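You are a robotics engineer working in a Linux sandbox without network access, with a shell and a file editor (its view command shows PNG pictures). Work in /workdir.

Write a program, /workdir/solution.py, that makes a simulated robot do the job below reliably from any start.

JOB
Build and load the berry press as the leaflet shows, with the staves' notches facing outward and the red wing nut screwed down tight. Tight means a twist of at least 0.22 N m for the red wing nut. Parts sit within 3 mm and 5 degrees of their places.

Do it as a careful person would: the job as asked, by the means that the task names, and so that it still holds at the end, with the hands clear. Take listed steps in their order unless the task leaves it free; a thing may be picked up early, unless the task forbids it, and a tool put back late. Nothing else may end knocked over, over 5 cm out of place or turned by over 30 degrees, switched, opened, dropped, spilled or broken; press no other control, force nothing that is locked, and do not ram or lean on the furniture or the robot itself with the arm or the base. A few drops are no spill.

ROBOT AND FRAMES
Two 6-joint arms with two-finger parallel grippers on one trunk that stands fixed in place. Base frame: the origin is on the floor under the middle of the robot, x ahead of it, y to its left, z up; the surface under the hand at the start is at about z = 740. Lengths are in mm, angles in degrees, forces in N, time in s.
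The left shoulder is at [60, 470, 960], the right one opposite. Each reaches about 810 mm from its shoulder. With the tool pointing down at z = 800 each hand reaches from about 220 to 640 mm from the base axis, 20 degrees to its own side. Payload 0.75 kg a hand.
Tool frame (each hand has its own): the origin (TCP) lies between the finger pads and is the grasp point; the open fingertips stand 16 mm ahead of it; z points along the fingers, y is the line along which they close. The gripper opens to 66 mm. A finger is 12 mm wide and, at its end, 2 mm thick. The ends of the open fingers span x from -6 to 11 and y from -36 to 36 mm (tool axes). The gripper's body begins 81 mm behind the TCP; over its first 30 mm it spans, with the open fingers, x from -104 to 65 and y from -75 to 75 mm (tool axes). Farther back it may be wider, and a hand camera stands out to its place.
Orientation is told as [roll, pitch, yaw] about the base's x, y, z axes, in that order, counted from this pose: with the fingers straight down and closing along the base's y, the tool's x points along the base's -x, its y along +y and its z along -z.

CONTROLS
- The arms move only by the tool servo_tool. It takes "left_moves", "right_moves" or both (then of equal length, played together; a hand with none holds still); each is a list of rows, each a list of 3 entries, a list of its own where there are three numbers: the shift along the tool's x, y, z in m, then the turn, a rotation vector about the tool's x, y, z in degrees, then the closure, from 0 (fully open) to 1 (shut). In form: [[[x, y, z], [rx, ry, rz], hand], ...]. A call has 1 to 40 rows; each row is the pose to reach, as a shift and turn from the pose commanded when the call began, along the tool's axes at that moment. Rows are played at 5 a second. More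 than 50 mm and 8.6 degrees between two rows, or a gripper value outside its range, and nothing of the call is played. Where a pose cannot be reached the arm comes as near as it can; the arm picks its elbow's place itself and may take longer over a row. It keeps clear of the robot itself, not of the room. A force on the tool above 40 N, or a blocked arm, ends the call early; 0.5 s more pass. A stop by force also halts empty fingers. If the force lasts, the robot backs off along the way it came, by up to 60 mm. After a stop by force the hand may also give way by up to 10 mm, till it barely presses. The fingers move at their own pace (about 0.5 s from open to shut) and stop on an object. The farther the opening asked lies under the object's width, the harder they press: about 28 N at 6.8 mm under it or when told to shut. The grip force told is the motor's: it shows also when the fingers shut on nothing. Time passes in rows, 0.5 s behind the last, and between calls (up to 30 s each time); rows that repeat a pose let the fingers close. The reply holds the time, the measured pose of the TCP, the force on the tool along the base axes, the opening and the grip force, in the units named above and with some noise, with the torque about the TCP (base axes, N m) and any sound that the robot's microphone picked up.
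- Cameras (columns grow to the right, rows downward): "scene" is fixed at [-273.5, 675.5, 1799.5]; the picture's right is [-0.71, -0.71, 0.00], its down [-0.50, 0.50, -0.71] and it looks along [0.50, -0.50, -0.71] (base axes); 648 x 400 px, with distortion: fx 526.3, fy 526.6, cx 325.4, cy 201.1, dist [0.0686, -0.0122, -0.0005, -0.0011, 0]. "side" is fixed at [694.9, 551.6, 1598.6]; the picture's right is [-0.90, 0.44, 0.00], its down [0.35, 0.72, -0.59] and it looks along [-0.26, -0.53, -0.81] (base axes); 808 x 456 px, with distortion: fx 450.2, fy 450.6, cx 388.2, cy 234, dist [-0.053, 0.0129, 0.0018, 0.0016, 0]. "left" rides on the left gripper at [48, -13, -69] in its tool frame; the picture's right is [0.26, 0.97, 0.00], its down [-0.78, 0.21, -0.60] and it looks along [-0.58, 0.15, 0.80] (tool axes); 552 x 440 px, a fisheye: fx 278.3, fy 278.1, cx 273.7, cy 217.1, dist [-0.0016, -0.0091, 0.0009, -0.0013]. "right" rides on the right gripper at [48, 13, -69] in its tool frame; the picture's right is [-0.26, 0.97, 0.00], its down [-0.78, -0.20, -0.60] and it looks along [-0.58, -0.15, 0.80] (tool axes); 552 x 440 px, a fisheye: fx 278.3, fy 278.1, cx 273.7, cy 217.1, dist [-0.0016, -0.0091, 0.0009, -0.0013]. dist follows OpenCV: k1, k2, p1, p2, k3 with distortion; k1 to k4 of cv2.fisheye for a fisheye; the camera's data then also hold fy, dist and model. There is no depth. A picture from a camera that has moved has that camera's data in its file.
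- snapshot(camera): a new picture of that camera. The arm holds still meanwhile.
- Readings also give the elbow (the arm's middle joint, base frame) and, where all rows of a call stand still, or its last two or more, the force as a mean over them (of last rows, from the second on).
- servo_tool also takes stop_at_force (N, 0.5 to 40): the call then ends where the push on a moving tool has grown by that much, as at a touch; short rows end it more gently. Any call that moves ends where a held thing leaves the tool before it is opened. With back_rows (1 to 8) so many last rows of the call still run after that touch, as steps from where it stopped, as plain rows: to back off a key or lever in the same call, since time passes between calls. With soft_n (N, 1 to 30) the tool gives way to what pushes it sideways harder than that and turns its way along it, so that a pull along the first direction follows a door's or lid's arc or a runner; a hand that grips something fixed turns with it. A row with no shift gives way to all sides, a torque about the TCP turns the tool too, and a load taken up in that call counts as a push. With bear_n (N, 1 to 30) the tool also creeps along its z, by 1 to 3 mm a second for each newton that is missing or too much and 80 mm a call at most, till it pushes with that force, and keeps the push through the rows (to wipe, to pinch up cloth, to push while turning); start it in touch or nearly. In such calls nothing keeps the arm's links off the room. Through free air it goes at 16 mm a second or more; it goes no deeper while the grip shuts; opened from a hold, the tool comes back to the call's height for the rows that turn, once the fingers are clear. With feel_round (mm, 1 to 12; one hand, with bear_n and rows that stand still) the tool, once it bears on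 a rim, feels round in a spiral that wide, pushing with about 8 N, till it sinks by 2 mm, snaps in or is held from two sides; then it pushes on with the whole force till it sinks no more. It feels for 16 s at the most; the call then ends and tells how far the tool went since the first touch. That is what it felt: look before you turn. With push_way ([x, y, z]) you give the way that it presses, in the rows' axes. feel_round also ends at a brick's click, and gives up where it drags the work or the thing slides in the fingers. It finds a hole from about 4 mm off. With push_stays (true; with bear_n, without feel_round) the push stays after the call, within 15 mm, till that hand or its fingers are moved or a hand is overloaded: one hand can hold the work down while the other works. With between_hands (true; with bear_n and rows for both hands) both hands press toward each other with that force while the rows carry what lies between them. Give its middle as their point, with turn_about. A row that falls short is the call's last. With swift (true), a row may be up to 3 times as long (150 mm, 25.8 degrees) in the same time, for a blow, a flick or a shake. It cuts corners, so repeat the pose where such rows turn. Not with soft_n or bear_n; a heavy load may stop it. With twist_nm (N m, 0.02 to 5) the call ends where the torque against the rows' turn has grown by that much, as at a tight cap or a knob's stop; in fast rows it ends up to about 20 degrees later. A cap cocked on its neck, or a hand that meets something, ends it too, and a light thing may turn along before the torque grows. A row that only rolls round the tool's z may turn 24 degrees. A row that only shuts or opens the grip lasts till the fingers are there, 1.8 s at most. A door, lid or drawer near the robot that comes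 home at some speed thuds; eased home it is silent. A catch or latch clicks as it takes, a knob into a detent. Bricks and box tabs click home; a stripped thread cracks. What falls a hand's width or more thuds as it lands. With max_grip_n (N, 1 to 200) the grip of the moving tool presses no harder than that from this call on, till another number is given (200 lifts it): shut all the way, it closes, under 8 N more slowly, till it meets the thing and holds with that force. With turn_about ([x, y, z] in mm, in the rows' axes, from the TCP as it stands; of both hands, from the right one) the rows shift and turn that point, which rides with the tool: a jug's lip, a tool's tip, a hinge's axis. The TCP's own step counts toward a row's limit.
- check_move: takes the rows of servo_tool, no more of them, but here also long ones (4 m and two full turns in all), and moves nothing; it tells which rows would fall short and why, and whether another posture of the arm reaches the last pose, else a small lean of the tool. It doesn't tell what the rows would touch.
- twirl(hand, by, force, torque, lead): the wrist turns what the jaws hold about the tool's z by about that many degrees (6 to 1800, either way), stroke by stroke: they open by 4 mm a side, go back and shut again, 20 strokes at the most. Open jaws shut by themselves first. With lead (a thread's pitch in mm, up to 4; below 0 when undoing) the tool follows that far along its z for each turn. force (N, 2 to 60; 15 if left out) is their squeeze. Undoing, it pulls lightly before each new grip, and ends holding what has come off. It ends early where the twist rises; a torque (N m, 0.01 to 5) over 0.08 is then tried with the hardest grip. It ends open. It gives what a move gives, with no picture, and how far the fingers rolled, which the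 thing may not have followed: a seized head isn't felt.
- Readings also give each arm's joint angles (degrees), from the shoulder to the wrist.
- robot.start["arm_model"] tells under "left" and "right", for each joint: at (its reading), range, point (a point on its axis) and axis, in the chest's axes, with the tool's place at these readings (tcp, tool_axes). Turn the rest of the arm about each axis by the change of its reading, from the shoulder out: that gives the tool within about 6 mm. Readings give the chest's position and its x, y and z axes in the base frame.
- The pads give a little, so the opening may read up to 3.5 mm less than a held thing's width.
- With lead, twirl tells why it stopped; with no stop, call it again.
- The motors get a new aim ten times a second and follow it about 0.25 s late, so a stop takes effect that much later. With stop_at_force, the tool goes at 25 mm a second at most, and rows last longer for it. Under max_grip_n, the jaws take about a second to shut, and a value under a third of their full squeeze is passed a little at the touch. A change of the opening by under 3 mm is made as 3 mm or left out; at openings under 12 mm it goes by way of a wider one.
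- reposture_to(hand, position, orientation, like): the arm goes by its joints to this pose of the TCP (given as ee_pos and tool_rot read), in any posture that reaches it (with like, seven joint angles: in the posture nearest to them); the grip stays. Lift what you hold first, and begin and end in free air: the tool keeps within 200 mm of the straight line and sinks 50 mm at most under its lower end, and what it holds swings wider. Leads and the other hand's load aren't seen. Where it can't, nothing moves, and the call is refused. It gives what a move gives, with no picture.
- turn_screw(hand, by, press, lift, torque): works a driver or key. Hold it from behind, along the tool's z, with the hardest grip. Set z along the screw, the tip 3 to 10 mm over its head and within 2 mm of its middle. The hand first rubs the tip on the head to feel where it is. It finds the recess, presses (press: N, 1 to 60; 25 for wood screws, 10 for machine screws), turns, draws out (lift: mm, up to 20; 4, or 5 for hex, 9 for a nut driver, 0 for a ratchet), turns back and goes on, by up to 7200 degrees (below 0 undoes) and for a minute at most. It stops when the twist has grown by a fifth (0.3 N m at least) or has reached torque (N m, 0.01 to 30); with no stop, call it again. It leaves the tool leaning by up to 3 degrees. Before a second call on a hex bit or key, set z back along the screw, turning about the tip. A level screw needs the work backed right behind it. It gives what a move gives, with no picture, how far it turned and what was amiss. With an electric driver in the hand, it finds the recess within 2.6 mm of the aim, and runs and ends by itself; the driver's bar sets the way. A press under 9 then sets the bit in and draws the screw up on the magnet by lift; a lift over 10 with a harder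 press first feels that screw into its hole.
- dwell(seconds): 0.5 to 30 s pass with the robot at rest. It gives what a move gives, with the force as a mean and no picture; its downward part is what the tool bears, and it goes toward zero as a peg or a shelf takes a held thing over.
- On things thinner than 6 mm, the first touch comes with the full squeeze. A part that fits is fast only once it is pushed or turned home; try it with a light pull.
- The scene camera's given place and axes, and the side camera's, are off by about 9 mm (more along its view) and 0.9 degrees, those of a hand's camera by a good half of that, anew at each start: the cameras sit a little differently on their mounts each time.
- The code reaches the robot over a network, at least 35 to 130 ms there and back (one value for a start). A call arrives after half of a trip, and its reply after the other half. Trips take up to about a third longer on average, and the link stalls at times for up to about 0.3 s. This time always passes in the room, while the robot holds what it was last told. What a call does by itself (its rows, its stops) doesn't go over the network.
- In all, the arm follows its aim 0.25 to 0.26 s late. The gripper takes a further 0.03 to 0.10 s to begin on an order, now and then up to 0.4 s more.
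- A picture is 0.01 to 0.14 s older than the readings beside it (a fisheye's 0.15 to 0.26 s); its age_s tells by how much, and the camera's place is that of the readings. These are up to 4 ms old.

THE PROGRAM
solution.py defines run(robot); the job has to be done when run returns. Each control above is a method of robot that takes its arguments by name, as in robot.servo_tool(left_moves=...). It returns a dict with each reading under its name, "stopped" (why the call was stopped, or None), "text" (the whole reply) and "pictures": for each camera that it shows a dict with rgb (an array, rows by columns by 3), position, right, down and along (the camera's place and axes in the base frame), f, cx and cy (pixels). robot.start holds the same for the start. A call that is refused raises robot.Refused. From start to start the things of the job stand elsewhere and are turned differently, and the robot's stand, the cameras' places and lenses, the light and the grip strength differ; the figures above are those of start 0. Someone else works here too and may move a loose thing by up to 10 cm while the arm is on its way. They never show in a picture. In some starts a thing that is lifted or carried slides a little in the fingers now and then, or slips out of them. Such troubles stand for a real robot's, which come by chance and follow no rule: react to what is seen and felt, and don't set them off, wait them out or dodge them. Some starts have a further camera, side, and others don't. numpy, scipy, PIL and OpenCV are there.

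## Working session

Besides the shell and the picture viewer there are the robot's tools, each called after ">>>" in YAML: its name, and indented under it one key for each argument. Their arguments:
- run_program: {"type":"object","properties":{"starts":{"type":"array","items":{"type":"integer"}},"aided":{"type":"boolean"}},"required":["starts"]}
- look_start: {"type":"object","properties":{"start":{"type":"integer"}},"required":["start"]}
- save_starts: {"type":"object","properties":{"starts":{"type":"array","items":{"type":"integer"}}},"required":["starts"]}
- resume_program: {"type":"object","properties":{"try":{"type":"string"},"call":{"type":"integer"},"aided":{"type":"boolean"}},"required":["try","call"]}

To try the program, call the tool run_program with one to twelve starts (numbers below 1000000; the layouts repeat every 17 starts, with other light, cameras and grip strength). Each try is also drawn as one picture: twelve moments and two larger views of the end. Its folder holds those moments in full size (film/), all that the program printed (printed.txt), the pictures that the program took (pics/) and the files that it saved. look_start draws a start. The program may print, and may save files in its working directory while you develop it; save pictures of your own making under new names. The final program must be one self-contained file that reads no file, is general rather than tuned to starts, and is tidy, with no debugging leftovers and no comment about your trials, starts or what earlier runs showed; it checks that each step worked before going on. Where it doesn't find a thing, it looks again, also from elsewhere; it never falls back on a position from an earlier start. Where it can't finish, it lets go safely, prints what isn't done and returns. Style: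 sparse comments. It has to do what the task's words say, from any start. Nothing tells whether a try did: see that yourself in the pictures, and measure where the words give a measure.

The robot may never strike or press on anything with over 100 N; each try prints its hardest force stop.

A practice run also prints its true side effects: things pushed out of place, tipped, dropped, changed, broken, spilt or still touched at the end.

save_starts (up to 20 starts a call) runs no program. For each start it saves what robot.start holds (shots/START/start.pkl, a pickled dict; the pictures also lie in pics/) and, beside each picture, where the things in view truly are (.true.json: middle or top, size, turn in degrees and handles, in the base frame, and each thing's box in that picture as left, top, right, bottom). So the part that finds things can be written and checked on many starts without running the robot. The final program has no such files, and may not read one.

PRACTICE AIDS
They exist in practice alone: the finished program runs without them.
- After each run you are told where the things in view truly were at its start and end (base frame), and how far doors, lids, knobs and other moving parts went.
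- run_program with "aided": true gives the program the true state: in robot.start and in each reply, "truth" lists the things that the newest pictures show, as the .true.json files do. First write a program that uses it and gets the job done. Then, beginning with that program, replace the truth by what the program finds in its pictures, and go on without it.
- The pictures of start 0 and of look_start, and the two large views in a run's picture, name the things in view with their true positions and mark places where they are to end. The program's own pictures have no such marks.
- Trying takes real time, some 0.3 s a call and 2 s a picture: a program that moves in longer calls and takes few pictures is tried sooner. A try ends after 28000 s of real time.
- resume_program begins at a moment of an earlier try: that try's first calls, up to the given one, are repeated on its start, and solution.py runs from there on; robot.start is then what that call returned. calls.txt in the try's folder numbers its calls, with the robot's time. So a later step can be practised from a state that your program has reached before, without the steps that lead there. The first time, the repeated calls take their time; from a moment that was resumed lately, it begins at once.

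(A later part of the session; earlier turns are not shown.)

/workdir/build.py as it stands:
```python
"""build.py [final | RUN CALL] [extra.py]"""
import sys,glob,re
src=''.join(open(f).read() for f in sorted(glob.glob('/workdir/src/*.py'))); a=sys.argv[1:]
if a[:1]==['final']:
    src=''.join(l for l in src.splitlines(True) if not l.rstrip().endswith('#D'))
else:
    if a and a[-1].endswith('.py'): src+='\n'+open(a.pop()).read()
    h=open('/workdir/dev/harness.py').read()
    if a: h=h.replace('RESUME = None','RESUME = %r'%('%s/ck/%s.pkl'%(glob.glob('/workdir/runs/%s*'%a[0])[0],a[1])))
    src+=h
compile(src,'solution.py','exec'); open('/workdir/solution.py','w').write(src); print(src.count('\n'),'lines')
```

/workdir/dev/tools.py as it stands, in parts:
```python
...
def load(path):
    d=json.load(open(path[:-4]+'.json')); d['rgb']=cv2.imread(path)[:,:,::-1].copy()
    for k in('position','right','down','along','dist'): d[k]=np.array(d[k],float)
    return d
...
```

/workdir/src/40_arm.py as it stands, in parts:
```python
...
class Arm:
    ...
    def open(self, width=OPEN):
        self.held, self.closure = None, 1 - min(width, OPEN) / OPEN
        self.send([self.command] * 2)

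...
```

```bash
cd /workdir && ./lg 016 | head -70; cat lg; ls runs; cat dev/replay.py dev/rec.py
```

```text
[85 0] MARK pulp bag0 real 70
[85 0] plan pulp bag 1 cost 8.9 14 [81]
[85 0] move right 78 lean 35 [341.5 -186.7 744] [305.6 64.9 790] True
[86 128] arrived [38.8 148.3 39.9 -16.9 -8.4 163.8]
[87 128] sight pulp bag score 0.00 merit 0.00 [0 0 0 0 0 0] [0 0 0 0 0 0]
[105 216] settled [22.6 -16 -7.7 -3.9 10.9 31.8]
[116 253] settled [20.2 -8.9 0.6 -0.3 -1.2 3.2]
[117 254] gripped 16.60 33.62 16.10 [-20.5 9.4 -0.5 0.3 1.1 -3.1]
[119 258] plan pulp bag 1 cost 8.9 14 [81]
[119 258] move right 78 lean 35 [341.5 -186.7 744] [305.6 64.9 790] True
[121 262] arrived [-11.2 11.5 -3 1.9 1.5 -0.9]
[122 262] sight pulp bag score 0.21 merit 0.03 [7.8 -3.9 0 0 0 1.9] [1.7 3.4 -2.5 0.1 -0.1 0]
[130 272] settled [17.9 -8.3 -4.1 -0.2 -1.3 2.1]
[138 283] settled [17.7 -12.4 -11.5 0.9 -1.5 3]
[139 285] gripped 20.50 33.62 15.80 [-17.4 12.7 11.8 -0.9 1.2 -3.2]
[141 289] plan pulp bag 1 cost 8.2 14 [82]
[141 289] move right 86 lean 35 [337.6 -194.5 744] [305.6 64.9 790] True
[144 298] arrived [-11.9 13.6 -4.5 2.2 1.5 -0.8]
[145 298] sight pulp bag score 0.20 merit 0.03 [3.6 -13 0 0 0 0.3] [5.7 1.8 0.4 0 -0.1 0.2]
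[145 298] plan pulp bag 1 cost 8.2 14 [83]
[145 298] move right 86 lean 35 [324.8 -198.6 744] [305.6 64.9 790] True
[146 300] arrived [-13.1 11.5 -5.4 1.8 1.5 -0.8]
[147 300] sight pulp bag score 0.33 merit 0.16 [-2.4 -8 0 0 0 -8.1] [3.6 -0.9 2.2 -0.3 0 0.2]
[155 310] settled [14.4 -7.3 -1.3 -0.6 -1.1 1.7]
[163 321] settled [24.2 -10.6 -3.5 0.3 -0.8 3.2]
[164 324] gripped 0.00 33.62 0.90 [-24.6 11.5 4.2 -0.2 0.8 -3.1]
[166 327] plan pulp bag 1 cost 8.2 14 [71]
[166 327] move right 86 lean 35 [316.7 -196.5 744] [305.6 64.9 790] True
[168 330] arrived [-10.8 11.9 -3 2.2 1.6 -1]
[169 330] sight pulp bag score 0.04 merit 0.00 [0.1 -6.8 0 0 0 2.3] [3 -0.3 0 0 0 0.1]
[177 340] settled [17.3 -8.5 -0.9 0 -1 2.3]
[185 350] settled [15.4 -8.5 -6.2 0 -0.9 2.7]
[186 353] gripped 0.00 33.62 0.10 [-15 9.4 7.6 0.1 0.8 -2.7]
[188 357] plan pulp bag 1 cost 8.2 14 [74]
[188 357] move right 86 lean 35 [309.9 -195.9 744] [305.6 64.9 790] True
[190 360] arrived [-10.2 12.6 -0.6 2.3 1.5 -0.6]
[191 360] sight pulp bag score 0.07 merit 0.00 [-2.1 -8.2 0 0 0 -4.7] [3.6 -1.1 0.5 0 -0.1 0.1]
[199 370] settled [11.7 -7.7 -2.7 -1.1 -1.4 1.9]
[207 381] settled [22.3 -10.5 -1.5 0.3 -0.5 3.1]
[208 383] gripped 0.00 33.62 0.10 [-22.8 10.7 1.5 -0.3 0.7 -3.1]
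[210 386] plan pulp bag 1 cost 8.2 14 [73]
[210 386] move right 86 lean 35 [301.8 -193.3 744] [305.6 64.9 790] True
[212 390] arrived [-9.2 13.1 -0.2 2.2 1.2 -1]
[213 390] sight pulp bag score 0.09 merit 0.01 [2.3 -5.2 0 0 0 -0.9] [2.4 0.7 -0.5 0 -0.1 0.1]
[221 400] settled [12.8 -6.9 -3.3 -0.4 -1.3 1.9]
[229 411] settled [22.3 -11.3 -2.8 0.5 -0.5 2.8]
[230 413] gripped 0.00 33.62 2.80 [-23.6 12.3 2.6 -0.4 0.5 -2.9]
[232 417] plan pulp bag 1 cost 8.2 14 [73]
[232 417] move right 86 lean 35 [296.4 -194.8 744] [305.6 64.9 790] True
[234 420] arrived [-9.5 12.9 -0.2 2.2 1.2 -0.9]
[235 420] sight pulp bag score 0.15 merit 0.02 [0.7 -3.9 0 0 0 -4.2] [1.8 0.1 -0.1 0 0 0.1]
[243 430] settled [13.5 -7.3 -2.1 -0.6 -1.4 1.6]
[251 441] settled [18.9 -10.8 -5.3 -0.1 -0.8 3]
[252 443] gripped 0.40 33.62 0.00 [-18.7 11.1 5.8 0.2 0.8 -3]
[254 448] END real 323
#!/bin/bash
# lg RUN [pattern] : compact log
f=$(ls -d /workdir/runs/$1* | head -1)/log.txt
grep -v '^left_\|^rig\|^  ' $f | grep -E "${2:-.}" | sed -E 's/ +/ /g; s/\[ /[/g; s/ \]/]/g; s/-0\.([] ])/0\1/g; s/\.([] ])/\1/g' | cut -c1-${W:-150}
002_start13
003_start0
004_start0
005_start0
006_start0
007_start0
008_start0
009_start0
010_start0
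010_start12
010_start7
011_start0
011_start1
011_start2
011_start3
011_start4
011_start5
011_start6
011_start7
011_start8
012_start0
013_start0
014_start0
015_start0
016_start0
"""state(run,call) -> builder at that checkpoint, whose arms' picture() gives the recorded one"""
from tools import *
from rec import rec as _rec
import functools,time
use(globals()); exec(open('/workdir/dev/harness.py').read())
def log(*a): print(*['%.2f'%x if isinstance(x,(float,np.floating)) else x for x in a])
SHOWN=[]
def overlay(view,bodies,s=2,label=''):
    B=list(bodies.values()) if isinstance(bodies,dict) else bodies; th=solids(view,B); G=[]
    for b in B:
        for sh,at in b.parts if b.seen else ():
            t=Trace(view,sh,b.placed(view)@at,th); G+=[(t.uv[t.rim],(0,255,255) if b.held else (0,0,255)),(t.uv[~t.rim],(255,255,0) if b.held else (255,0,255))]
    return draw(view.pic['rgb'],G,s=s,label=label)
def show(view,bodies): SHOWN.append((view,bodies))
def out(L,cols=2,crop=None,s=1):
    if os.path.exists('/workdir/tmp/a.png'): os.remove('/workdir/tmp/a.png')
    if crop: L=[a[crop[1]:crop[3],crop[0]:crop[2]] for a in L]
    grid([cv2.resize(a,None,fx=s,fy=s,interpolation=cv2.INTER_AREA) for a in L],cols)
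@functools.lru_cache(3)
def calls(run): return {r[2]['call']:r for r in _rec(run)[1:] if r[2]}
class Fake(_Rec):
    start=pickle.load(open('/workdir/shots/0/start.pkl','rb'))
    def __init__(s,run,call): s.run,s.call=run,call
    def snapshot(s,camera): return calls(s.run)[s.call][2]
def state(run,call):
    global RESUME
    RESUME=sorted(glob.glob('/workdir/runs/%s*'%run))[0]+'/ck/%d.pkl'%call
    b=revive(Builder(Fake(run,call)))
    try: b.arm=b.arms[calls(run)[call][1]['camera']]
    except KeyError: pass
    return b
import pickle,glob,cv2,numpy as np
def rec(run):
    f=open(sorted(glob.glob('/workdir/runs/%s*'%run))[0]+'/rec.pkl','rb'); L=[]
    try:
        while 1: L.append(pickle.load(f))
    except EOFError: pass
    for r in L[1:]:
        for p in ((r[2] or {}).get('pictures') or {}).values(): p['rgb']=cv2.imdecode(p['rgb'],1)
    return L
```

```bash
cd /workdir/dev && cat > /tmp/t.py <<'E'
import pickle,glob
def head(run,n=10**9):
    f=open(sorted(glob.glob('/workdir/runs/%s*'%run))[0]+'/rec.pkl','rb'); L=[]
    try:
        while len(L)<n:
            r=pickle.load(f)
            if isinstance(r,tuple) and r[2]: r[2].pop('pictures',None)
            L.append(r)
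    except EOFError: pass
    return L
a=head('016',3); print({k:v for k,v in a[0].items() if 'ee_pos' in k or 'rot' in k or k=='clock'})
b=head('015',60)
for r in b[1:]:
    if r[2] and 82<=r[2]['call']<=87: print(r[0],r[2]['call'],{k:v for k,v in r[2].items() if 'ee_pos' in k or 'rot' in k or k=='clock'})
print(a[1][0],len(a[1][1].get('right_moves',[])),a[1][2]['text'][:900])
E
python3 /tmp/t.py; sed -n 80,90p ../runs/015_start0/calls.txt | cut -c1-150; sed -n 82,90p ../runs/016_start0/calls.txt | cut -c1-150; ../lg 015 | head -30
```

```text
{'clock': 124.6, 'left_ee_pos': [308.2, 513.1, 1064.0], 'left_tool_rot': [-0.7, 0.8, 9.6], 'right_ee_pos': [297.3, -150.8, 892.0], 'right_tool_rot': [-10.3, 7.6, 78.2]}
servo_tool 82 {'clock': 124.7, 'left_ee_pos': [306.9, 513.0, 1063.9], 'left_tool_rot': [-0.7, 0.9, 9.6], 'right_ee_pos': [363.1, 42.9, 840.3], 'right_tool_rot': [-1.5, 11.9, -85.3]}
servo_tool 83 {'clock': 127.1, 'left_ee_pos': [306.8, 513.0, 1063.9], 'left_tool_rot': [-0.7, 0.9, 9.6], 'right_ee_pos': [364.6, 34.0, 880.2], 'right_tool_rot': [-1.7, 11.5, -85.3]}
servo_tool 84 {'clock': 128.5, 'left_ee_pos': [306.8, 513.0, 1063.9], 'left_tool_rot': [-0.7, 0.9, 9.6], 'right_ee_pos': [365.2, 34.2, 883.1], 'right_tool_rot': [-1.5, 11.7, -85.3]}
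snapshot 85 {}
servo_tool 86 {'clock': 131.4, 'left_ee_pos': [306.8, 513.0, 1064.0], 'left_tool_rot': [-0.7, 0.9, 9.6], 'right_ee_pos': [337.2, -139.1, 835.3], 'right_tool_rot': [-0.3, -35.6, -91.6]}
snapshot 87 {}
servo_tool 8 clock: 128.1
left_ee_pos: [308.2, 513.1, 1064.0]
left_tool_rot: [-0.7, 0.8, 9.6]
left_force: [0.5, 0.7, 1.0]
left_mean force: [0.62, 0.02, 0.04]
left_wrist_torque: [0.0, 0.03, 0.0]
left_gripper_width: 65.5
left_grasp_force: 0.1
left_joint angles: [-10.4, -19.7, 0.0, 109.5, 0.7, 91.1, -0.8]
left_elbow: [16.0, 462.0, 1262.9]
right_ee_pos: [377.2, 10.8, 871.7]
right_tool_rot: [-11.7, -41.3, 80.9]
right_force: [-6.8, -7.9, 3.0]
right_mean force: [-6.25, -6.98, 2.69]
right_wrist_torque: [-0.2, 0.15, 0.18]
right_gripper_width: 65.5
right_grasp_force: 0.1
right_joint angles: [54.5, 29.1, 0.0, 96.5, 27.0, 13.5, -46.0]
right_elbow: [175.0, -309.0, 1192.9]
right joints allow a turn about the tool's z of: [220.0, -130.0]
chest position: [-0.1, -0.0, 960.0]
chest axes: [[1.0, 0.0, 0.0], [0.0, 1.0, 0.0], [0.0, 0.0, 1.0]]
80 121.6 s servo_tool
81 123.0 s servo_tool
82 124.7 s servo_tool
83 127.1 s servo_tool
84 128.5 s servo_tool
85 128.7 s snapshot
86 131.4 s servo_tool
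87 131.5 s snapshot
88 133.0 s servo_tool
89 134.6 s servo_tool
90 135.8 s servo_tool
82 120.6 s servo_tool
83 123.0 s servo_tool
84 124.5 s servo_tool
85 124.6 s snapshot
86 128.1 s servo_tool
87 128.2 s snapshot
88 136.9 s servo_tool
89 145.7 s servo_tool
90 146.7 s servo_tool
[30 0] base at [386.5 19 740 0 0 -84.2] awkward 105.57 shift left [-51.9 46.9 0]
[31 40] arrived [-0.7 -2.9 -0.9 -0.1 0 -0.1]
[39 49] settled [-0.4 -0.3 -1.5 0.6 0.3 -0.1]
[41 54] rim [1.2 -0.3 0.3 -0.3 -0.3 1.5]
[42 56] drag [-2 3.5 0 -2.6 -2 0.7] [-12.9 9.9 -13.5] 6.80 [17 -25.1 -6]
[43 58] drag [-11.2 15.4 0.1 -3.4 -2.5 0.4] [-18.7 11.1 -14.2] 6.80 [20.2 -25 -0.3]
[44 60] drag [-23.4 27.7 0.3 -3.6 -2.4 0.8] [-22.4 11.1 -15.1] 6.80 [20.9 -22.6 -0.3]
[45 62] drag [-37.3 39.2 0.3 -3.7 -2.4 1.4] [-25.1 10.8 -16] 6.80 [21.8 -20.8 -0.8]
[46 64] drag [-49.7 48.6 -0.9 -3.8 -2.5 2.1] [-27.3 9.1 -15.5] 6.80 [20.3 -18.3 -0.5]
[51 74] base at [334.9 68.3 740 0 0 -83.4] awkward 2.15 shift None None
[51 74] MARK draw_base real 47
[51 74] plan pulp bag 0 cost 5.6 18 [81, 81]
[51 74] move right 55 lean 12 [271.5 -186.9 744] [364.2 71.7 790] True
[52 80] arrived [-0.8 1.5 2.2 0.4 -0.8 0]
[53 84] arrived [3.2 2.6 1.9 0.2 -0.1 0.2]
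[54 84] sight pulp bag score 0.83 merit 0.76 [-3 1.2 0 0 0 0.3] [0.7 2.1 8.8 -0.2 1.4 0]
[56 87] settled [0.4 -0.1 0.6 -0.6 0.1 0.4]
[57 89] settled [1.2 -0.5 -0.6 0.3 0.1 0]
[58 91] gripped 34.20 33.62 16.60 [-0.5 0 0.3 -0.3 -0.3 0.1]
[60 92] lifted 0.79 [-1.1 -0.3 -1.6 0.4 0.1 -1.3]
[62 102] arrived [1.7 -0.4 -6.7 -0.2 0.2 0.1]
[63 102] aim press 0.73 held 0.66 [-1.4 -0.2 -1.9 0.4 -1.2 -0.3] [0.2 0.8 0.1 -0.4 -0.4 0]
[70 111] settled [0.8 -1.1 5.3 0.1 0 0.1]
[71 111] aim press 0.72 held 0.69 [-0.2 0 0 0 1.1 0.1] [0.1 0 -0.4 0 0.1 0.1]
[71 111] gate [0.8 -1.8 5.3 -1 -0.2 0.1]
[78 119] settled [-0.1 -1 -2.3 0.3 -0.5 0.2]
[79 119] aim press 0.72 held 0.69 [-0.1 -0.1 0 0.2 0.1 0.3] [-0.3 -0.2 0.1 0 -0.1 -0.1]
[79 119] gate [0.4 -0.7 -2.4 0.2 -0.8 0.5]
[80 122] lowered to 9.50 [1.2 -1 -7.7 -0.1 -0.8 0.3] [1.1 2.4 1.4]
[81 123] lowered to -2 [1 -1.2 -0.9 -0.2 -0.7 0.1] [1.6 2.9 2.5]
```

```bash
cd /workdir && python3 build.py
```

```text
1721 lines
```

>>> run_program:
  starts: [0,5,6]

```text
start 0: the program ran to its end; ended at 80 s after 46 calls; force stops 1, the hardest at 40 N; side effects: none; picture: runs/017_start0/film.png
truly, at the start (base frame, mm): press base middle [372.0, 18.0, 848.0], turned -84.0 degrees; oak stave middle [458.0, 373.0, 795.0], turned -63.0 degrees; oak stave middle [479.0, 334.0, 795.0], turned -63.0 degrees; oak stave middle [499.0, 295.0, 795.0], turned -63.0 degrees; oak stave middle [519.0, 255.0, 795.0], turned -63.0 degrees; oak stave middle [539.0, 216.0, 795.0], turned -63.0 degrees; oak stave middle [512.0, 400.0, 795.0], turned -63.0 degrees; oak stave middle [532.0, 361.0, 795.0], turned -63.0 degrees; oak stave middle [552.0, 322.0, 795.0], turned -63.0 degrees; oak stave middle [572.0, 283.0, 795.0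], turned -63.0 degrees; oak stave middle [592.0, 244.0, 795.0], turned -63.0 degrees; green hoop middle [291.0, 272.0, 748.0], turned -82.0 degrees; pulp bag middle [336.0, -188.0, 775.0], turned -89.0 degrees; half board middle [301.0, -461.0, 760.0], turned -73.0 degrees; press block middle [383.0, -319.0, 758.0], turned 79.0 degrees; pulp bag middle [266.0, -189.0, 775.0], turned 91.0 degrees
truly, at the end (base frame, mm): press base middle [320.0, 67.0, 848.0], turned -83.0 degrees; oak stave middle [458.0, 373.0, 795.0], turned -63.0 degrees; oak stave middle [479.0, 334.0, 795.0], turned -63.0 degrees; oak stave middle [499.0, 295.0, 795.0], turned -63.0 degrees; oak stave middle [519.0, 255.0, 795.0], turned -63.0 degrees; oak stave middle [539.0, 216.0, 795.0], turned -63.0 degrees; oak stave middle [512.0, 400.0, 795.0], turned -63.0 degrees; oak stave middle [532.0, 361.0, 795.0], turned -63.0 degrees; oak stave middle [552.0, 322.0, 795.0], turned -63.0 degrees; oak stave middle [572.0, 283.0, 795.0], turned -63.0 degrees; oak stave middle [592.0, 244.0, 795.0], turned -63.0 degrees; green hoop middle [291.0, 272.0, 748.0], turned -82.0 degrees; pulp bag middle [336.0, -188.0, 775.0], turned -89.0 degrees; half board middle [301.0, -461.0, 760.0], turned -73.0 degrees; press block middle [383.0, -319.0, 758.0], turned 79.0 degrees; pulp bag middle [266.0, -189.0, 775.0], turned 91.0 degrees
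<run_path>.Slipped: stopped in row 1 (left hand): the force on the tool passed its limit at 40 N (th

start 5: the program ran to its end; ended at 404 s after 268 calls; force stops 0; side effects: none; picture: runs/017_start5/film.png
truly, at the start (base frame, mm): press base middle [369.0, 162.0, 848.0], turned -94.0 degrees; oak stave middle [454.0, 512.0, 795.0], turned -86.0 degrees; oak stave middle [457.0, 468.0, 795.0], turned -86.0 degrees; oak stave middle [460.0, 424.0, 795.0], turned -86.0 degrees; oak stave middle [463.0, 380.0, 795.0], turned -86.0 degrees; oak stave middle [467.0, 336.0, 795.0], turned -86.0 degrees; oak stave middle [514.0, 516.0, 795.0], turned -86.0 degrees; oak stave middle [517.0, 472.0, 795.0], turned -86.0 degrees; oak stave middle [520.0, 429.0, 795.0], turned -86.0 degrees; oak stave middle [523.0, 385.0, 795.0], turned -86.0 degrees; oak stave middle [527.0, 341.0, 795.0], turned -86.0 degrees; green hoop middle [336.0, 388.0, 748.0], turned 88.0 degrees; pulp bag middle [349.0, -34.0, 775.0], turned -85.0 degrees; half board middle [244.0, -195.0, 760.0], turned -78.0 degrees; press block middle [508.0, -83.0, 758.0], turned 112.0 degrees; pulp bag middle [279.0, -39.0, 775.0], turned 95.0 degrees
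truly, at the end (base frame, mm): press base middle [369.0, 162.0, 848.0], turned -94.0 degrees; oak stave middle [430.0, 194.0, 838.0], turned 122.0 degrees; oak stave middle [454.0, 469.0, 795.0], turned -87.0 degrees; oak stave middle [324.0, 128.0, 838.0], turned -58.0 degrees; oak stave middle [440.0, 156.0, 838.0], turned 86.0 degrees; oak stave middle [425.0, 120.0, 838.0], turned 50.0 degrees; oak stave middle [511.0, 517.0, 796.0], turned -87.0 degrees; oak stave middle [514.0, 472.0, 795.0], turned -87.0 degrees; oak stave middle [517.0, 428.0, 795.0], turned -87.0 degrees; oak stave middle [353.0, 102.0, 838.0], turned -22.0 degrees; oak stave middle [392.0, 100.0, 838.0], turned 14.0 degrees; green hoop middle [336.0, 388.0, 748.0], turned 88.0 degrees; pulp bag middle [408.0, 159.0, 821.0], turned -93.0 degrees; half board middle [244.0, -195.0, 760.0], turned -78.0 degrees; press block middle [508.0, -83.0, 758.0], turned 112.0 degrees; pulp bag middle [346.0, 166.0, 821.0], turned 79.0 degrees
<run_path>.Slipped: stopped in row 6 (left hand): the held thing left the tool; the commanded pose i

start 6: the program ran to its end; ended at 149 s after 78 calls; force stops 1, the hardest at 40 N; side effects: bp base is still touched; picture: runs/017_start6/film.png
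truly, at the start (base frame, mm): press base middle [411.0, 52.0, 848.0], turned -108.0 degrees; oak stave middle [501.0, 445.0, 795.0], turned -94.0 degrees; oak stave middle [498.0, 401.0, 795.0], turned -94.0 degrees; oak stave middle [496.0, 358.0, 795.0], turned -94.0 degrees; oak stave middle [493.0, 314.0, 795.0], turned -94.0 degrees; oak stave middle [490.0, 270.0, 795.0], turned -94.0 degrees; oak stave middle [561.0, 442.0, 795.0], turned -94.0 degrees; oak stave middle [558.0, 398.0, 795.0], turned -94.0 degrees; oak stave middle [555.0, 354.0, 795.0], turned -94.0 degrees; oak stave middle [553.0, 310.0, 795.0], turned -94.0 degrees; oak stave middle [550.0, 266.0, 795.0], turned -94.0 degrees; green hoop middle [351.0, 320.0, 748.0], turned -107.0 degrees; pulp bag middle [337.0, -167.0, 775.0], turned -87.0 degrees; half board middle [494.0, -262.0, 760.0], turned -176.0 degrees; press block middle [496.0, -126.0, 758.0], turned -130.0 degrees; pulp bag middle [267.0, -171.0, 775.0], turned 93.0 degrees
truly, at the end (base frame, mm): press base middle [359.0, 95.0, 848.0], turned -106.0 degrees; oak stave middle [501.0, 445.0, 795.0], turned -94.0 degrees; oak stave middle [498.0, 401.0, 795.0], turned -94.0 degrees; oak stave middle [496.0, 358.0, 795.0], turned -94.0 degrees; oak stave middle [493.0, 314.0, 795.0], turned -94.0 degrees; oak stave middle [490.0, 270.0, 795.0], turned -94.0 degrees; oak stave middle [561.0, 442.0, 795.0], turned -94.0 degrees; oak stave middle [558.0, 398.0, 795.0], turned -94.0 degrees; oak stave middle [555.0, 354.0, 795.0], turned -94.0 degrees; oak stave middle [553.0, 310.0, 795.0], turned -94.0 degrees; oak stave middle [550.0, 266.0, 795.0], turned -94.0 degrees; green hoop middle [351.0, 320.0, 748.0], turned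 -107.0 degrees; pulp bag middle [337.0, -167.0, 775.0], turned -87.0 degrees; half board middle [494.0, -262.0, 760.0], turned -176.0 degrees; press block middle [496.0, -126.0, 758.0], turned -130.0 degrees; pulp bag middle [267.0, -171.0, 775.0], turned 93.0 degrees
<run_path>.Slipped: stopped in row 1 (left hand): the force on the tool passed its limit at 40 N (th
```

```bash
cd /workdir; ./lg 017_start0 'drag|STOP|rim|base' | tail -8; echo; ./lg 017_start6 'drag|STOP|rim|base'; echo;  ./lg 017_start5 'PLACED|STOP|move|SOUND|sight|gripped'
```

```text
[30 34] base at [386.6 18.8 740 0 0 -84.1] awkward 105.57 shift left [-51.9 46.9 0]
[39 65] rim [1.5 -0.4 2.6 -0.4 -0.2 1.4]
[40 67] drag [-1.8 3.1 0 -2.9 -1.9 1] [-13 10.3 -13.7] 6.50 [18.4 -25.2 -6.3]
[41 69] drag [-10.9 15.8 0.1 -3.4 -2.4 0.6] [-19 10.8 -14.2] 6.80 [20 -23.6 0]
[42 71] drag [-23.1 28.3 0.4 -3.7 -2.4 0.7] [-22.7 10.4 -15.5] 6.80 [19.8 -22.9 -0.9]
[43 73] drag [-37.4 39.7 0.3 -3.8 -2.8 1.6] [-25.2 9.9 -15.6] 6.80 [20.6 -22.4 0.6]
[44 76] drag [-49 48.1 -0.5 -3.8 -2.7 2.2] [-28.2 8.7 -15] 6.80 [20.7 -17.8 0.7]
[46 80] STOPPED stopped in row 1 (left hand): the force on the tool passed its limit at 40 N (the readings are from after the stop); the commanded pos

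[30 33] base [430.6 47.6 740 0 0 -108.8] {'left': array([0.1, -0.3, 0.4, 0.3, -2.9, -0.1]), 'right': array([-0.2, 0.1, 0.1, -1.7, -1.4, -0.4])} front 
[64 92] base [428.8 45.9 740 0 0 -108.7] {'left': array([-0.1, -0.6, 0.9, 0.1, -3.5, -0.5]), 'right': array([0 , -0.3, 0.5, -1.9, -1.5, -0.5])} front 
[64 92] base at [428.8 45.9 740 0 0 -108.7] awkward 105.62 shift left [-55.9 42.1 0]
[71 135] rim [1.5 0.9 3.5 -0.3 -0.1 -1.5]
[72 137] drag [-2.4 2.2 0 -2.4 -2.5 -0.7] [-13.5 9.8 -13] 7.60 [20.5 -22.4 -4.9]
[73 139] drag [-15.8 13.9 0.7 -2.9 -2.7 -0.6] [-16.2 10.1 -16.1] 7.60 [20.4 -22.6 -3.9]
[74 140] drag [-28 23.8 1 -3.5 -3.1 -0.6] [-20.3 11.7 -17] 7.60 [20.1 -21.6 -0.2]
[75 142] drag [-42.9 34.4 1.3 -3.7 -3.3 -0.3] [-22.2 12 -18] 7.60 [21.9 -19.8 -0.4]
[76 145] drag [-53.1 41.5 1.4 -4 -3.3 0] [-25 12.7 -18.6] 7.60 [21.2 -19.1 0.1]
[78 149] STOPPED stopped in row 1 (left hand): the force on the tool passed its limit at 40 N (the readings are from after the stop); the commanded po

[30 33] move left 84 lean 24 [362.3 -39.7 744] [413.6 164.7 790] True
[32 52] sight pulp bag score 0.71 merit 0.54 [-3.8 -2.3 0 0 0 -0.8] [3 -3.3 5.3 -0.1 -0.6 0.1]
[39 61] gripped 34.40 33.62 17.10 [1.1 0.4 0.9 0.1 -0.1 0.1]
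[56 83] PLACED pulp bag score 0.72 merit 0.55 [1 0 -3.6 1 0.4 0.4]
[56 83] move right 86 lean 35 [292.7 -46.9 744] [354.7 167.8 790] True
[59 91] sight pulp bag score 0.51 merit 0.37 [11.3 1.3 0 0 0 -1] [1.1 -5 2.8 0.3 -0.3 0]
[62 96] gripped 35.50 33.62 16.10 [0.5 0.6 1.1 -0.1 -0.4 0.1]
[96 134] PLACED pulp bag score 0.54 merit 0.32 [-0.9 -0.6 -3.3 -1.8 0.6 -6.2]
[96 134] move left 9 lean 0 [472.5 341.9 748] [432.9 126.8 790] True
[99 143] sight stave score 0.74 merit 0.41 [0.3 0.4 0 -0.3 -0.2 0.7] [-1.1 -1.4 2.8 -0.1 -0.2 0]
[104 151] gripped 7.60 8.60 22.20 [-1.6 0.7 -1.6 0.8 0.4 -0.1]
[122 175] PLACED stave score 0.67 merit 0.47 [-0.1 -1.2 0.4 -0.5 -0.3 0]
[122 175] move left 9 lean 0 [532.2 347.4 748] [400.4 105.7 790] True
[125 184] sight stave score 0.76 merit 0.47 [-0.2 0.7 0 -0.6 -0.5 0.6] [-0.5 -2.7 4.3 0.1 -0.7 0.1]
[130 191] gripped 7.60 8.60 22.20 [-1 -0.2 -1.7 -0.3 0.2 -0.5]
[145 212] PLACED stave score 0.68 merit 0.47 [0.2 -0.9 -0.5 -0.5 0.6 -0.3]
[145 212] move left 9 lean 0 [468.4 385.7 748] [446.8 162.9 790] True
[148 219] sight stave score 0.72 merit 0.36 [0.5 1.3 0 1.1 -0.4 -0.9] [0.1 -3 2.7 -0.2 -0.6 0.2]
[154 227] gripped 7.70 8.60 21.60 [-1.9 0.5 -0.4 -0.2 0.7 0.2]
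[169 250] PLACED stave score 0.70 merit 0.49 [0.5 -0.6 0.5 -0.3 -0.7 -0.1]
[169 250] move left 9 lean 0 [528.2 391.2 748] [361.7 107.7 790] True
[172 259] sight stave score 0.70 merit 0.42 [0.1 0.4 0 0 -0.2 0] [3.5 -3 2 -0.1 -0.2 0.1]
[177 266] gripped 7.60 8.60 22.10 [-0.8 0.2 0 0.5 -0.5 -0.1]
[189 283] PLACED stave score 0.64 merit 0.54 [-0.6 -0.9 0.5 -0.2 0.6 -0.2]
[189 283] move left 0 lean 0 [456.3 517.2 748] [436.8 200.4 790] True
[192 290] sight stave score 0.68 merit 0.47 [0.5 -0.2 0 -0.6 0.2 0] [1.6 -3.5 5.3 0 -0.7 0.4]
[195 296] gripped 7.60 8.60 22.00 [0.1 1.5 -1.1 0.3 -0.2 0.4]
[216 324] PLACED stave score 0.70 merit 0.47 [-0.3 0 0.3 -0.1 0.1 -0.3]
[216 324] move left 9 lean 0 [464.4 429.6 748] [331.6 132.2 790] True
[219 330] sight stave score 0.70 merit 0.41 [0.7 1.6 0 1.1 -0.5 -2] [2.7 -3 2.3 -0.2 -0.7 0.5]
[222 335] gripped 7.60 8.60 22.20 [1.4 -0.3 0.7 -0.1 -0.3 -0.2]
[241 359] PLACED stave score 0.71 merit 0.49 [-0.2 -0.1 -1.3 0.6 1.2 -0.6]
[241 359] move left 0 lean 0 [516.1 522.7 748] [406.7 224.8 790] True
[244 368] sight stave score 0.62 merit 0.38 [-0.1 -1 0 -0.1 0.3 -0.2] [3.8 -2.1 5.4 -0.1 -0.2 0.3]
[251 376] gripped 13.30 8.60 21.50 [2.2 0.1 -2.2 0.1 -0.8 -0.4]
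[253 381] move left 0 lean 0 [517.2 522.5 748] [406.7 224.8 790] True
[256 384] sight stave score 0.59 merit 0.47 [0.9 -0.6 0 1.2 1.5 0.2] [2.3 -3.2 11.2 0 -1.4 0.2]
[259 389] gripped 13.10 8.60 21.90 [-0.4 -0.2 0.8 0.1 0.1 -0.5]
[261 393] move left 0 lean 2 [516.8 522.1 748] [406.7 224.8 790] True
[264 397] sight stave score 0.64 merit 0.39 [-0.5 -0.5 0 -1.2 -0.6 -0.3] [3.1 -1.7 6.6 -0.4 -0.1 0.4]
[267 402] gripped 7.60 8.60 21.90 [-0.2 0 0 -0.2 0 -0.1]
[268 404] STOPPED stopped in row 6 (left hand): the held thing left the tool; the commanded pose is now the measured one
```

```bash
cd /workdir/dev && cat > cl.py <<'E'
"""cl.py RUN a b : compact readings of calls a..b"""
import pickle,glob,sys,numpy as np
np.set_printoptions(precision=1,suppress=True,linewidth=200)
def head(run):
    f=open(sorted(glob.glob('/workdir/runs/%s*'%run))[0]+'/rec.pkl','rb')
    try:
        while 1:
            r=pickle.load(f)
            if isinstance(r,tuple) and r[2]: r[2].pop('pictures',None); yield r
    except EOFError: pass
if __name__=='__main__':
  a,b=int(sys.argv[2]),int(sys.argv[3])
  for name,kw,o in head(sys.argv[1]):
    if o['call']>b: break
    if o['call']>=a:
        s=kw.get('hand') or kw.get('camera') or ('left' if 'left_moves' in kw else 'right'); m=kw.get(s+'_moves')
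        if name=='snapshot': print(o['call'],'snap',s); continue
        f=lambda v,p=0:' '.join('%.*f'%(p,x) for x in v)
        print(o['call'],'%.0f'%o['clock'],s[0],name[:5],('%d rows to %s | %s | %.2f'%(len(m),f(np.array(m[-1][0])*1000),f(m[-1][1]),m[-1][2])) if m else '', {k:v for k,v in kw.items() if 'moves' not in k and k not in('hand','position','orientation')} or '','->',f(o[s+'_ee_pos'],1),'|',f(o[s+'_tool_rot']),'F',f(o[s+'_force']),'T',f(o[s+'_wrist_torque'],2),'w',o[s+'_gripper_width'],o[s+'_grasp_force'],(o['stopped'] or '')[:int(sys.argv[4]) if len(sys.argv)>4 else 60])
E
python3 cl.py 017_start0 39 46 300; python3 cl.py 015 45 50; python3 cl.py 017_start5 264 268 300
```

```text
39 65 l servo 3 rows to 0 0 0 | 0 0 0 | 1.00 {'max_grip_n': 200} -> 312.0 83.1 812.2 | -1 -0 -131 F -3 4 6 T -0.17 -0.21 0.21 w 6.5 27.7 
40 67 l servo 7 rows to -4 -15 -4 | -2 -1 -1 | 1.00  -> 310.3 86.3 811.8 | 2 -1 -130 F 18 -25 -6 T 0.20 0.11 0.05 w 6.5 27.9 
41 69 l servo 7 rows to 0 -20 4 | 0 0 -0 | 1.00  -> 301.3 99.0 811.7 | 3 -1 -130 F 20 -24 0 T 0.22 0.10 -0.08 w 6.8 27.9 
42 71 l servo 7 rows to -1 -20 1 | 0 0 -0 | 1.00  -> 289.1 111.5 811.9 | 3 -2 -130 F 20 -23 -1 T 0.19 0.10 -0.09 w 6.8 27.9 
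43 73 l servo 7 rows to -3 -20 1 | 0 0 -0 | 1.00  -> 274.9 123.0 811.7 | 3 -1 -129 F 21 -22 1 T 0.16 0.09 -0.04 w 6.8 28.3 
44 76 l servo 10 rows to -4 -16 1 | 0 0 -0 | 1.00  -> 263.4 131.5 810.9 | 3 -1 -129 F 21 -18 1 T -0.12 -0.06 -0.07 w 6.8 28.3 
45 79 l servo 11 rows to 13 28 -9 | 1 0 0 | 1.00  -> 260.6 132.3 811.6 | -2 -0 -129 F -10 12 4 T -0.28 -0.17 0.30 w 6.1 27.9 
46 80 l servo 2 rows to 0 0 0 | 0 0 0 | 0.77  -> 259.5 132.6 811.9 | -2 -0 -128 F -1 0 0 T 0.15 0.15 0.03 w 10.1 0.0 stopped in row 1 (left hand): the force on the tool passed its limit at 40 N (the readings are from after the stop); the commanded pose is now the measured one
45 62 l servo 7 rows to -2 -20 1 | 0 0 -0 | 1.00  -> 274.6 122.1 809.5 | 3 -1 -129 F 22 -21 -1 T 0.17 0.11 -0.04 w 6.8 28.2 
46 64 l servo 10 rows to -4 -16 1 | 0 0 -0 | 1.00  -> 262.3 131.6 808.2 | 3 -1 -128 F 20 -18 -0 T -0.07 -0.07 -0.12 w 6.8 28.4 
47 67 l servo 11 rows to 12 28 -9 | 1 0 0 | 1.00  -> 260.6 131.5 808.7 | -1 -0 -129 F -6 7 0 T -0.32 -0.10 0.22 w 6.1 28.0 
48 69 l servo 3 rows to 0 0 0 | 0 0 0 | 0.77 {'max_grip_n': 200} -> 258.5 133.3 808.8 | -2 0 -128 F -2 2 6 T 0.02 0.04 0.10 w 14.0 0.1 
49 71 l servo 9 rows to -2 -4 -81 | -1 -1 -2 | 0.77  -> 258.7 133.0 882.1 | -2 -0 -128 F 0 -1 -6 T -0.16 -0.17 -0.04 w 15.1 0.1 
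50 74 l servo 3 rows to 0 0 0 | 0 0 0 | 0.00 {'max_grip_n': 200} -> 258.5 132.9 882.1 | -2 -0 -128 F 2 -1 1 T 0.20 0.04 -0.02 w 65.5 0.1 
264 snap left
265 399 l servo 5 rows to 2 4 25 | 1 -1 1 | 0.76  -> 515.0 522.3 867.9 | 0 2 93 F -1 1 3 T -0.14 0.26 0.03 w 15.1 0.1 
266 400 l servo 6 rows to 1 0 27 | -0 0 0 | 0.76  -> 514.5 521.3 841.3 | 0 2 93 F 1 1 4 T -0.04 0.30 0.00 w 15.1 0.0 
267 402 l servo 3 rows to 0 0 0 | 0 0 0 | 1.00 {'max_grip_n': 200} -> 514.6 521.3 841.2 | 0 2 93 F -1 0 6 T 0.20 0.12 -0.07 w 7.6 21.9 
268 404 l servo 6 rows to -0 -6 -37 | 2 -0 -0 | 1.00  -> 517.4 520.7 863.0 | 0 2 93 F 2 -1 1 T -0.05 0.28 0.02 w 0.0 16.8 stopped in row 6 (left hand): the held thing left the tool; the commanded pose is now the measured one
```

```bash
cd /workdir/dev && python3 cl.py 017_start5 243 263 | cut -c1-150; python3 cl.py 017_start5 195 196| cut -c1-150; python3 cl.py 017_start5 222 223| cut -c1-150; cat ov.py; ls ../runs/017_start5/ov | tail -8
```

```text
243 368 l servo 25 rows to 243 368 45 | -2 1 -153 | 0.00  -> 514.8 519.1 892.5 | 0 1 94 F -0 -0 4 T 0.06 0.21 -0.06 w 66.1 0.1 
244 snap left
245 369 l servo 4 rows to -3 2 22 | -0 -0 1 | 0.76  -> 514.4 520.2 871.3 | 1 1 93 F 2 1 3 T -0.13 0.30 0.04 w 15.1 0.0 
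246 370 l servo 2 rows to -0 3 -0 | -1 -0 -1 | 0.76  -> 511.6 520.8 869.3 | 1 1 94 F -3 -0 2 T -0.04 -0.31 0.02 w 15.1 0.0 
247 371 l servo 2 rows to 1 -3 -0 | 1 0 0 | 0.76  -> 513.4 520.8 868.8 | 1 1 94 F 3 -0 2 T -0.05 0.27 -0.03 w 15.1 0.0 
248 373 l servo 6 rows to -0 0 26 | 0 0 0 | 0.76  -> 514.6 519.5 843.2 | 0 2 94 F 1 -1 4 T -0.11 0.31 0.03 w 15.1 0.1 
249 374 l servo 2 rows to -2 3 -0 | -1 -1 -0 | 0.76  -> 508.9 521.0 840.5 | 2 1 94 F -3 -0 1 T 0.01 0.11 0.03 w 15.1 0.2 
250 375 l servo 2 rows to 2 -6 -0 | 2 0 0 | 0.76  -> 514.0 520.7 840.4 | 0 1 93 F -5 -2 2 T 0.06 0.29 -0.04 w 15.1 0.1 
251 376 l servo 3 rows to 0 0 0 | 0 0 0 | 1.00 {'max_grip_n': 200} -> 515.1 520.7 840.2 | -0 1 93 F 4 -0 5 T -0.06 0.38 -0.03 w 13.3 21.5 
252 379 l servo 2 rows to 0 0 0 | 0 0 0 | 0.76  -> 515.5 520.8 840.2 | -0 1 93 F 4 0 1 T -0.03 0.28 -0.01 w 15.3 0.1 
253 381 l servo 8 rows to 1 -7 -62 | 3 -0 0 | 0.76  -> 519.4 520.8 890.8 | -1 1 93 F 6 1 -6 T 0.04 -0.29 0.02 w 15.3 0.1 
254 383 l servo 2 rows to 0 0 0 | 0 0 0 | 0.00  -> 518.5 521.0 890.5 | -1 1 93 F -0 -0 -0 T 0.03 0.28 -0.04 w 65.7 0.1 
255 384 l servo 3 rows to -2 7 14 | -3 -0 -1 | 0.00  -> 514.7 521.5 887.4 | 0 1 94 F -11 -1 -0 T -0.02 -0.33 0.04 w 65.7 0.1 
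256 snap left
257 386 l servo 5 rows to -2 2 28 | -3 2 -0 | 0.76  -> 516.6 525.1 862.8 | 3 3 94 F 0 -1 4 T 0.06 0.34 -0.07 w 16.0 0.1 
258 388 l servo 6 rows to 1 -0 27 | 0 -1 1 | 0.76  -> 514.7 523.4 837.4 | 3 3 94 F 1 -1 4 T -0.11 0.30 0.05 w 16.0 0.1 
259 389 l servo 3 rows to 0 0 0 | 0 0 0 | 1.00 {'max_grip_n': 200} -> 515.2 523.5 837.1 | 3 3 94 F 1 1 7 T -0.13 0.32 0.06 w 13.1 21.9 
260 391 l servo 2 rows to 0 0 0 | 0 0 0 | 0.76  -> 514.8 523.4 837.2 | 3 3 94 F 2 -0 -0 T -0.05 0.23 0.00 w 15.1 0.0 
261 393 l servo 8 rows to -1 -4 -63 | 2 -0 -0 | 0.76  -> 518.7 524.3 882.9 | 3 2 93 F 2 0 -6 T -0.08 -0.29 0.01 w 15.1 0.1 
262 396 l servo 2 rows to 0 0 0 | 0 0 0 | 0.00  -> 518.8 524.1 882.7 | 3 2 93 F -5 -1 -2 T 0.16 -0.28 -0.03 w 65.9 0.1 
263 397 l servo 3 rows to 0 2 6 | -0 0 -1 | 0.00  -> 517.7 524.3 880.5 | 3 3 94 F 13 1 -3 T -0.06 0.29 -0.01 w 65.9 0.1 
195 296 l servo 3 rows to 0 0 0 | 0 0 0 | 1.00 {'max_grip_n': 200} -> 454.8 519.0 840.8 | 0 1 94 F -4 0 4 T -0.12 -0.05 0.03 w 7.6 22.0 
196 297 l servo 6 rows to 0 -7 -36 | 2 -0 -0 | 1.00  -> 457.8 518.2 864.3 | 0 1 94 F 0 1 -7 T -0.01 -0.33 0.02 w 7.6 22.5 
222 335 l servo 3 rows to 0 0 0 | 0 0 0 | 1.00 {'max_grip_n': 200} -> 461.6 421.4 845.2 | -2 -0 -88 F -1 -1 4 T 0.15 -0.33 -0.04 w 7.6 22.2 
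223 337 l servo 6 rows to -1 6 -35 | -2 -0 0 | 1.00  -> 462.9 421.6 867.2 | -2 -0 -88 F 1 -1 -7 T -0.03 -0.28 -0.03 w 7.6 21.9 
"""ov.py RUN cols scale name... [CROP=l,t,r,b env, in 2x px]"""
import sys,glob,os,cv2
from tools import grid
d=sorted(glob.glob('/workdir/runs/%s*'%sys.argv[1]))[0]; s=float(sys.argv[3]); L=[]
crop=[int(x) for x in os.environ.get('CROP','100,200,1004,880').split(',')]
for n in sys.argv[4:]:
    for f in sorted(glob.glob(f'{d}/ov/{int(n):03d}_*'))[-1:]:
        a=cv2.imread(f)[crop[1]:crop[3],crop[0]:crop[2]]; a=cv2.resize(a,None,fx=s,fy=s,interpolation=cv2.INTER_AREA); cv2.putText(a,n,(4,14),0,.5,(0,255,255)); L.append(a)
if os.path.exists('/workdir/tmp/a.png'): os.remove('/workdir/tmp/a.png')
grid(L,int(sys.argv[2]))
219_36.jpg
225_37.jpg
232_38.jpg
235_39.jpg
241_40.jpg
244_41.jpg
256_42.jpg
264_43.jpg
```

```bash
cd /workdir/dev && CROP=250,130,850,700 python3 ov.py 017_start5 2 0.8 192 244 256 264
```

```text
(no output)
```

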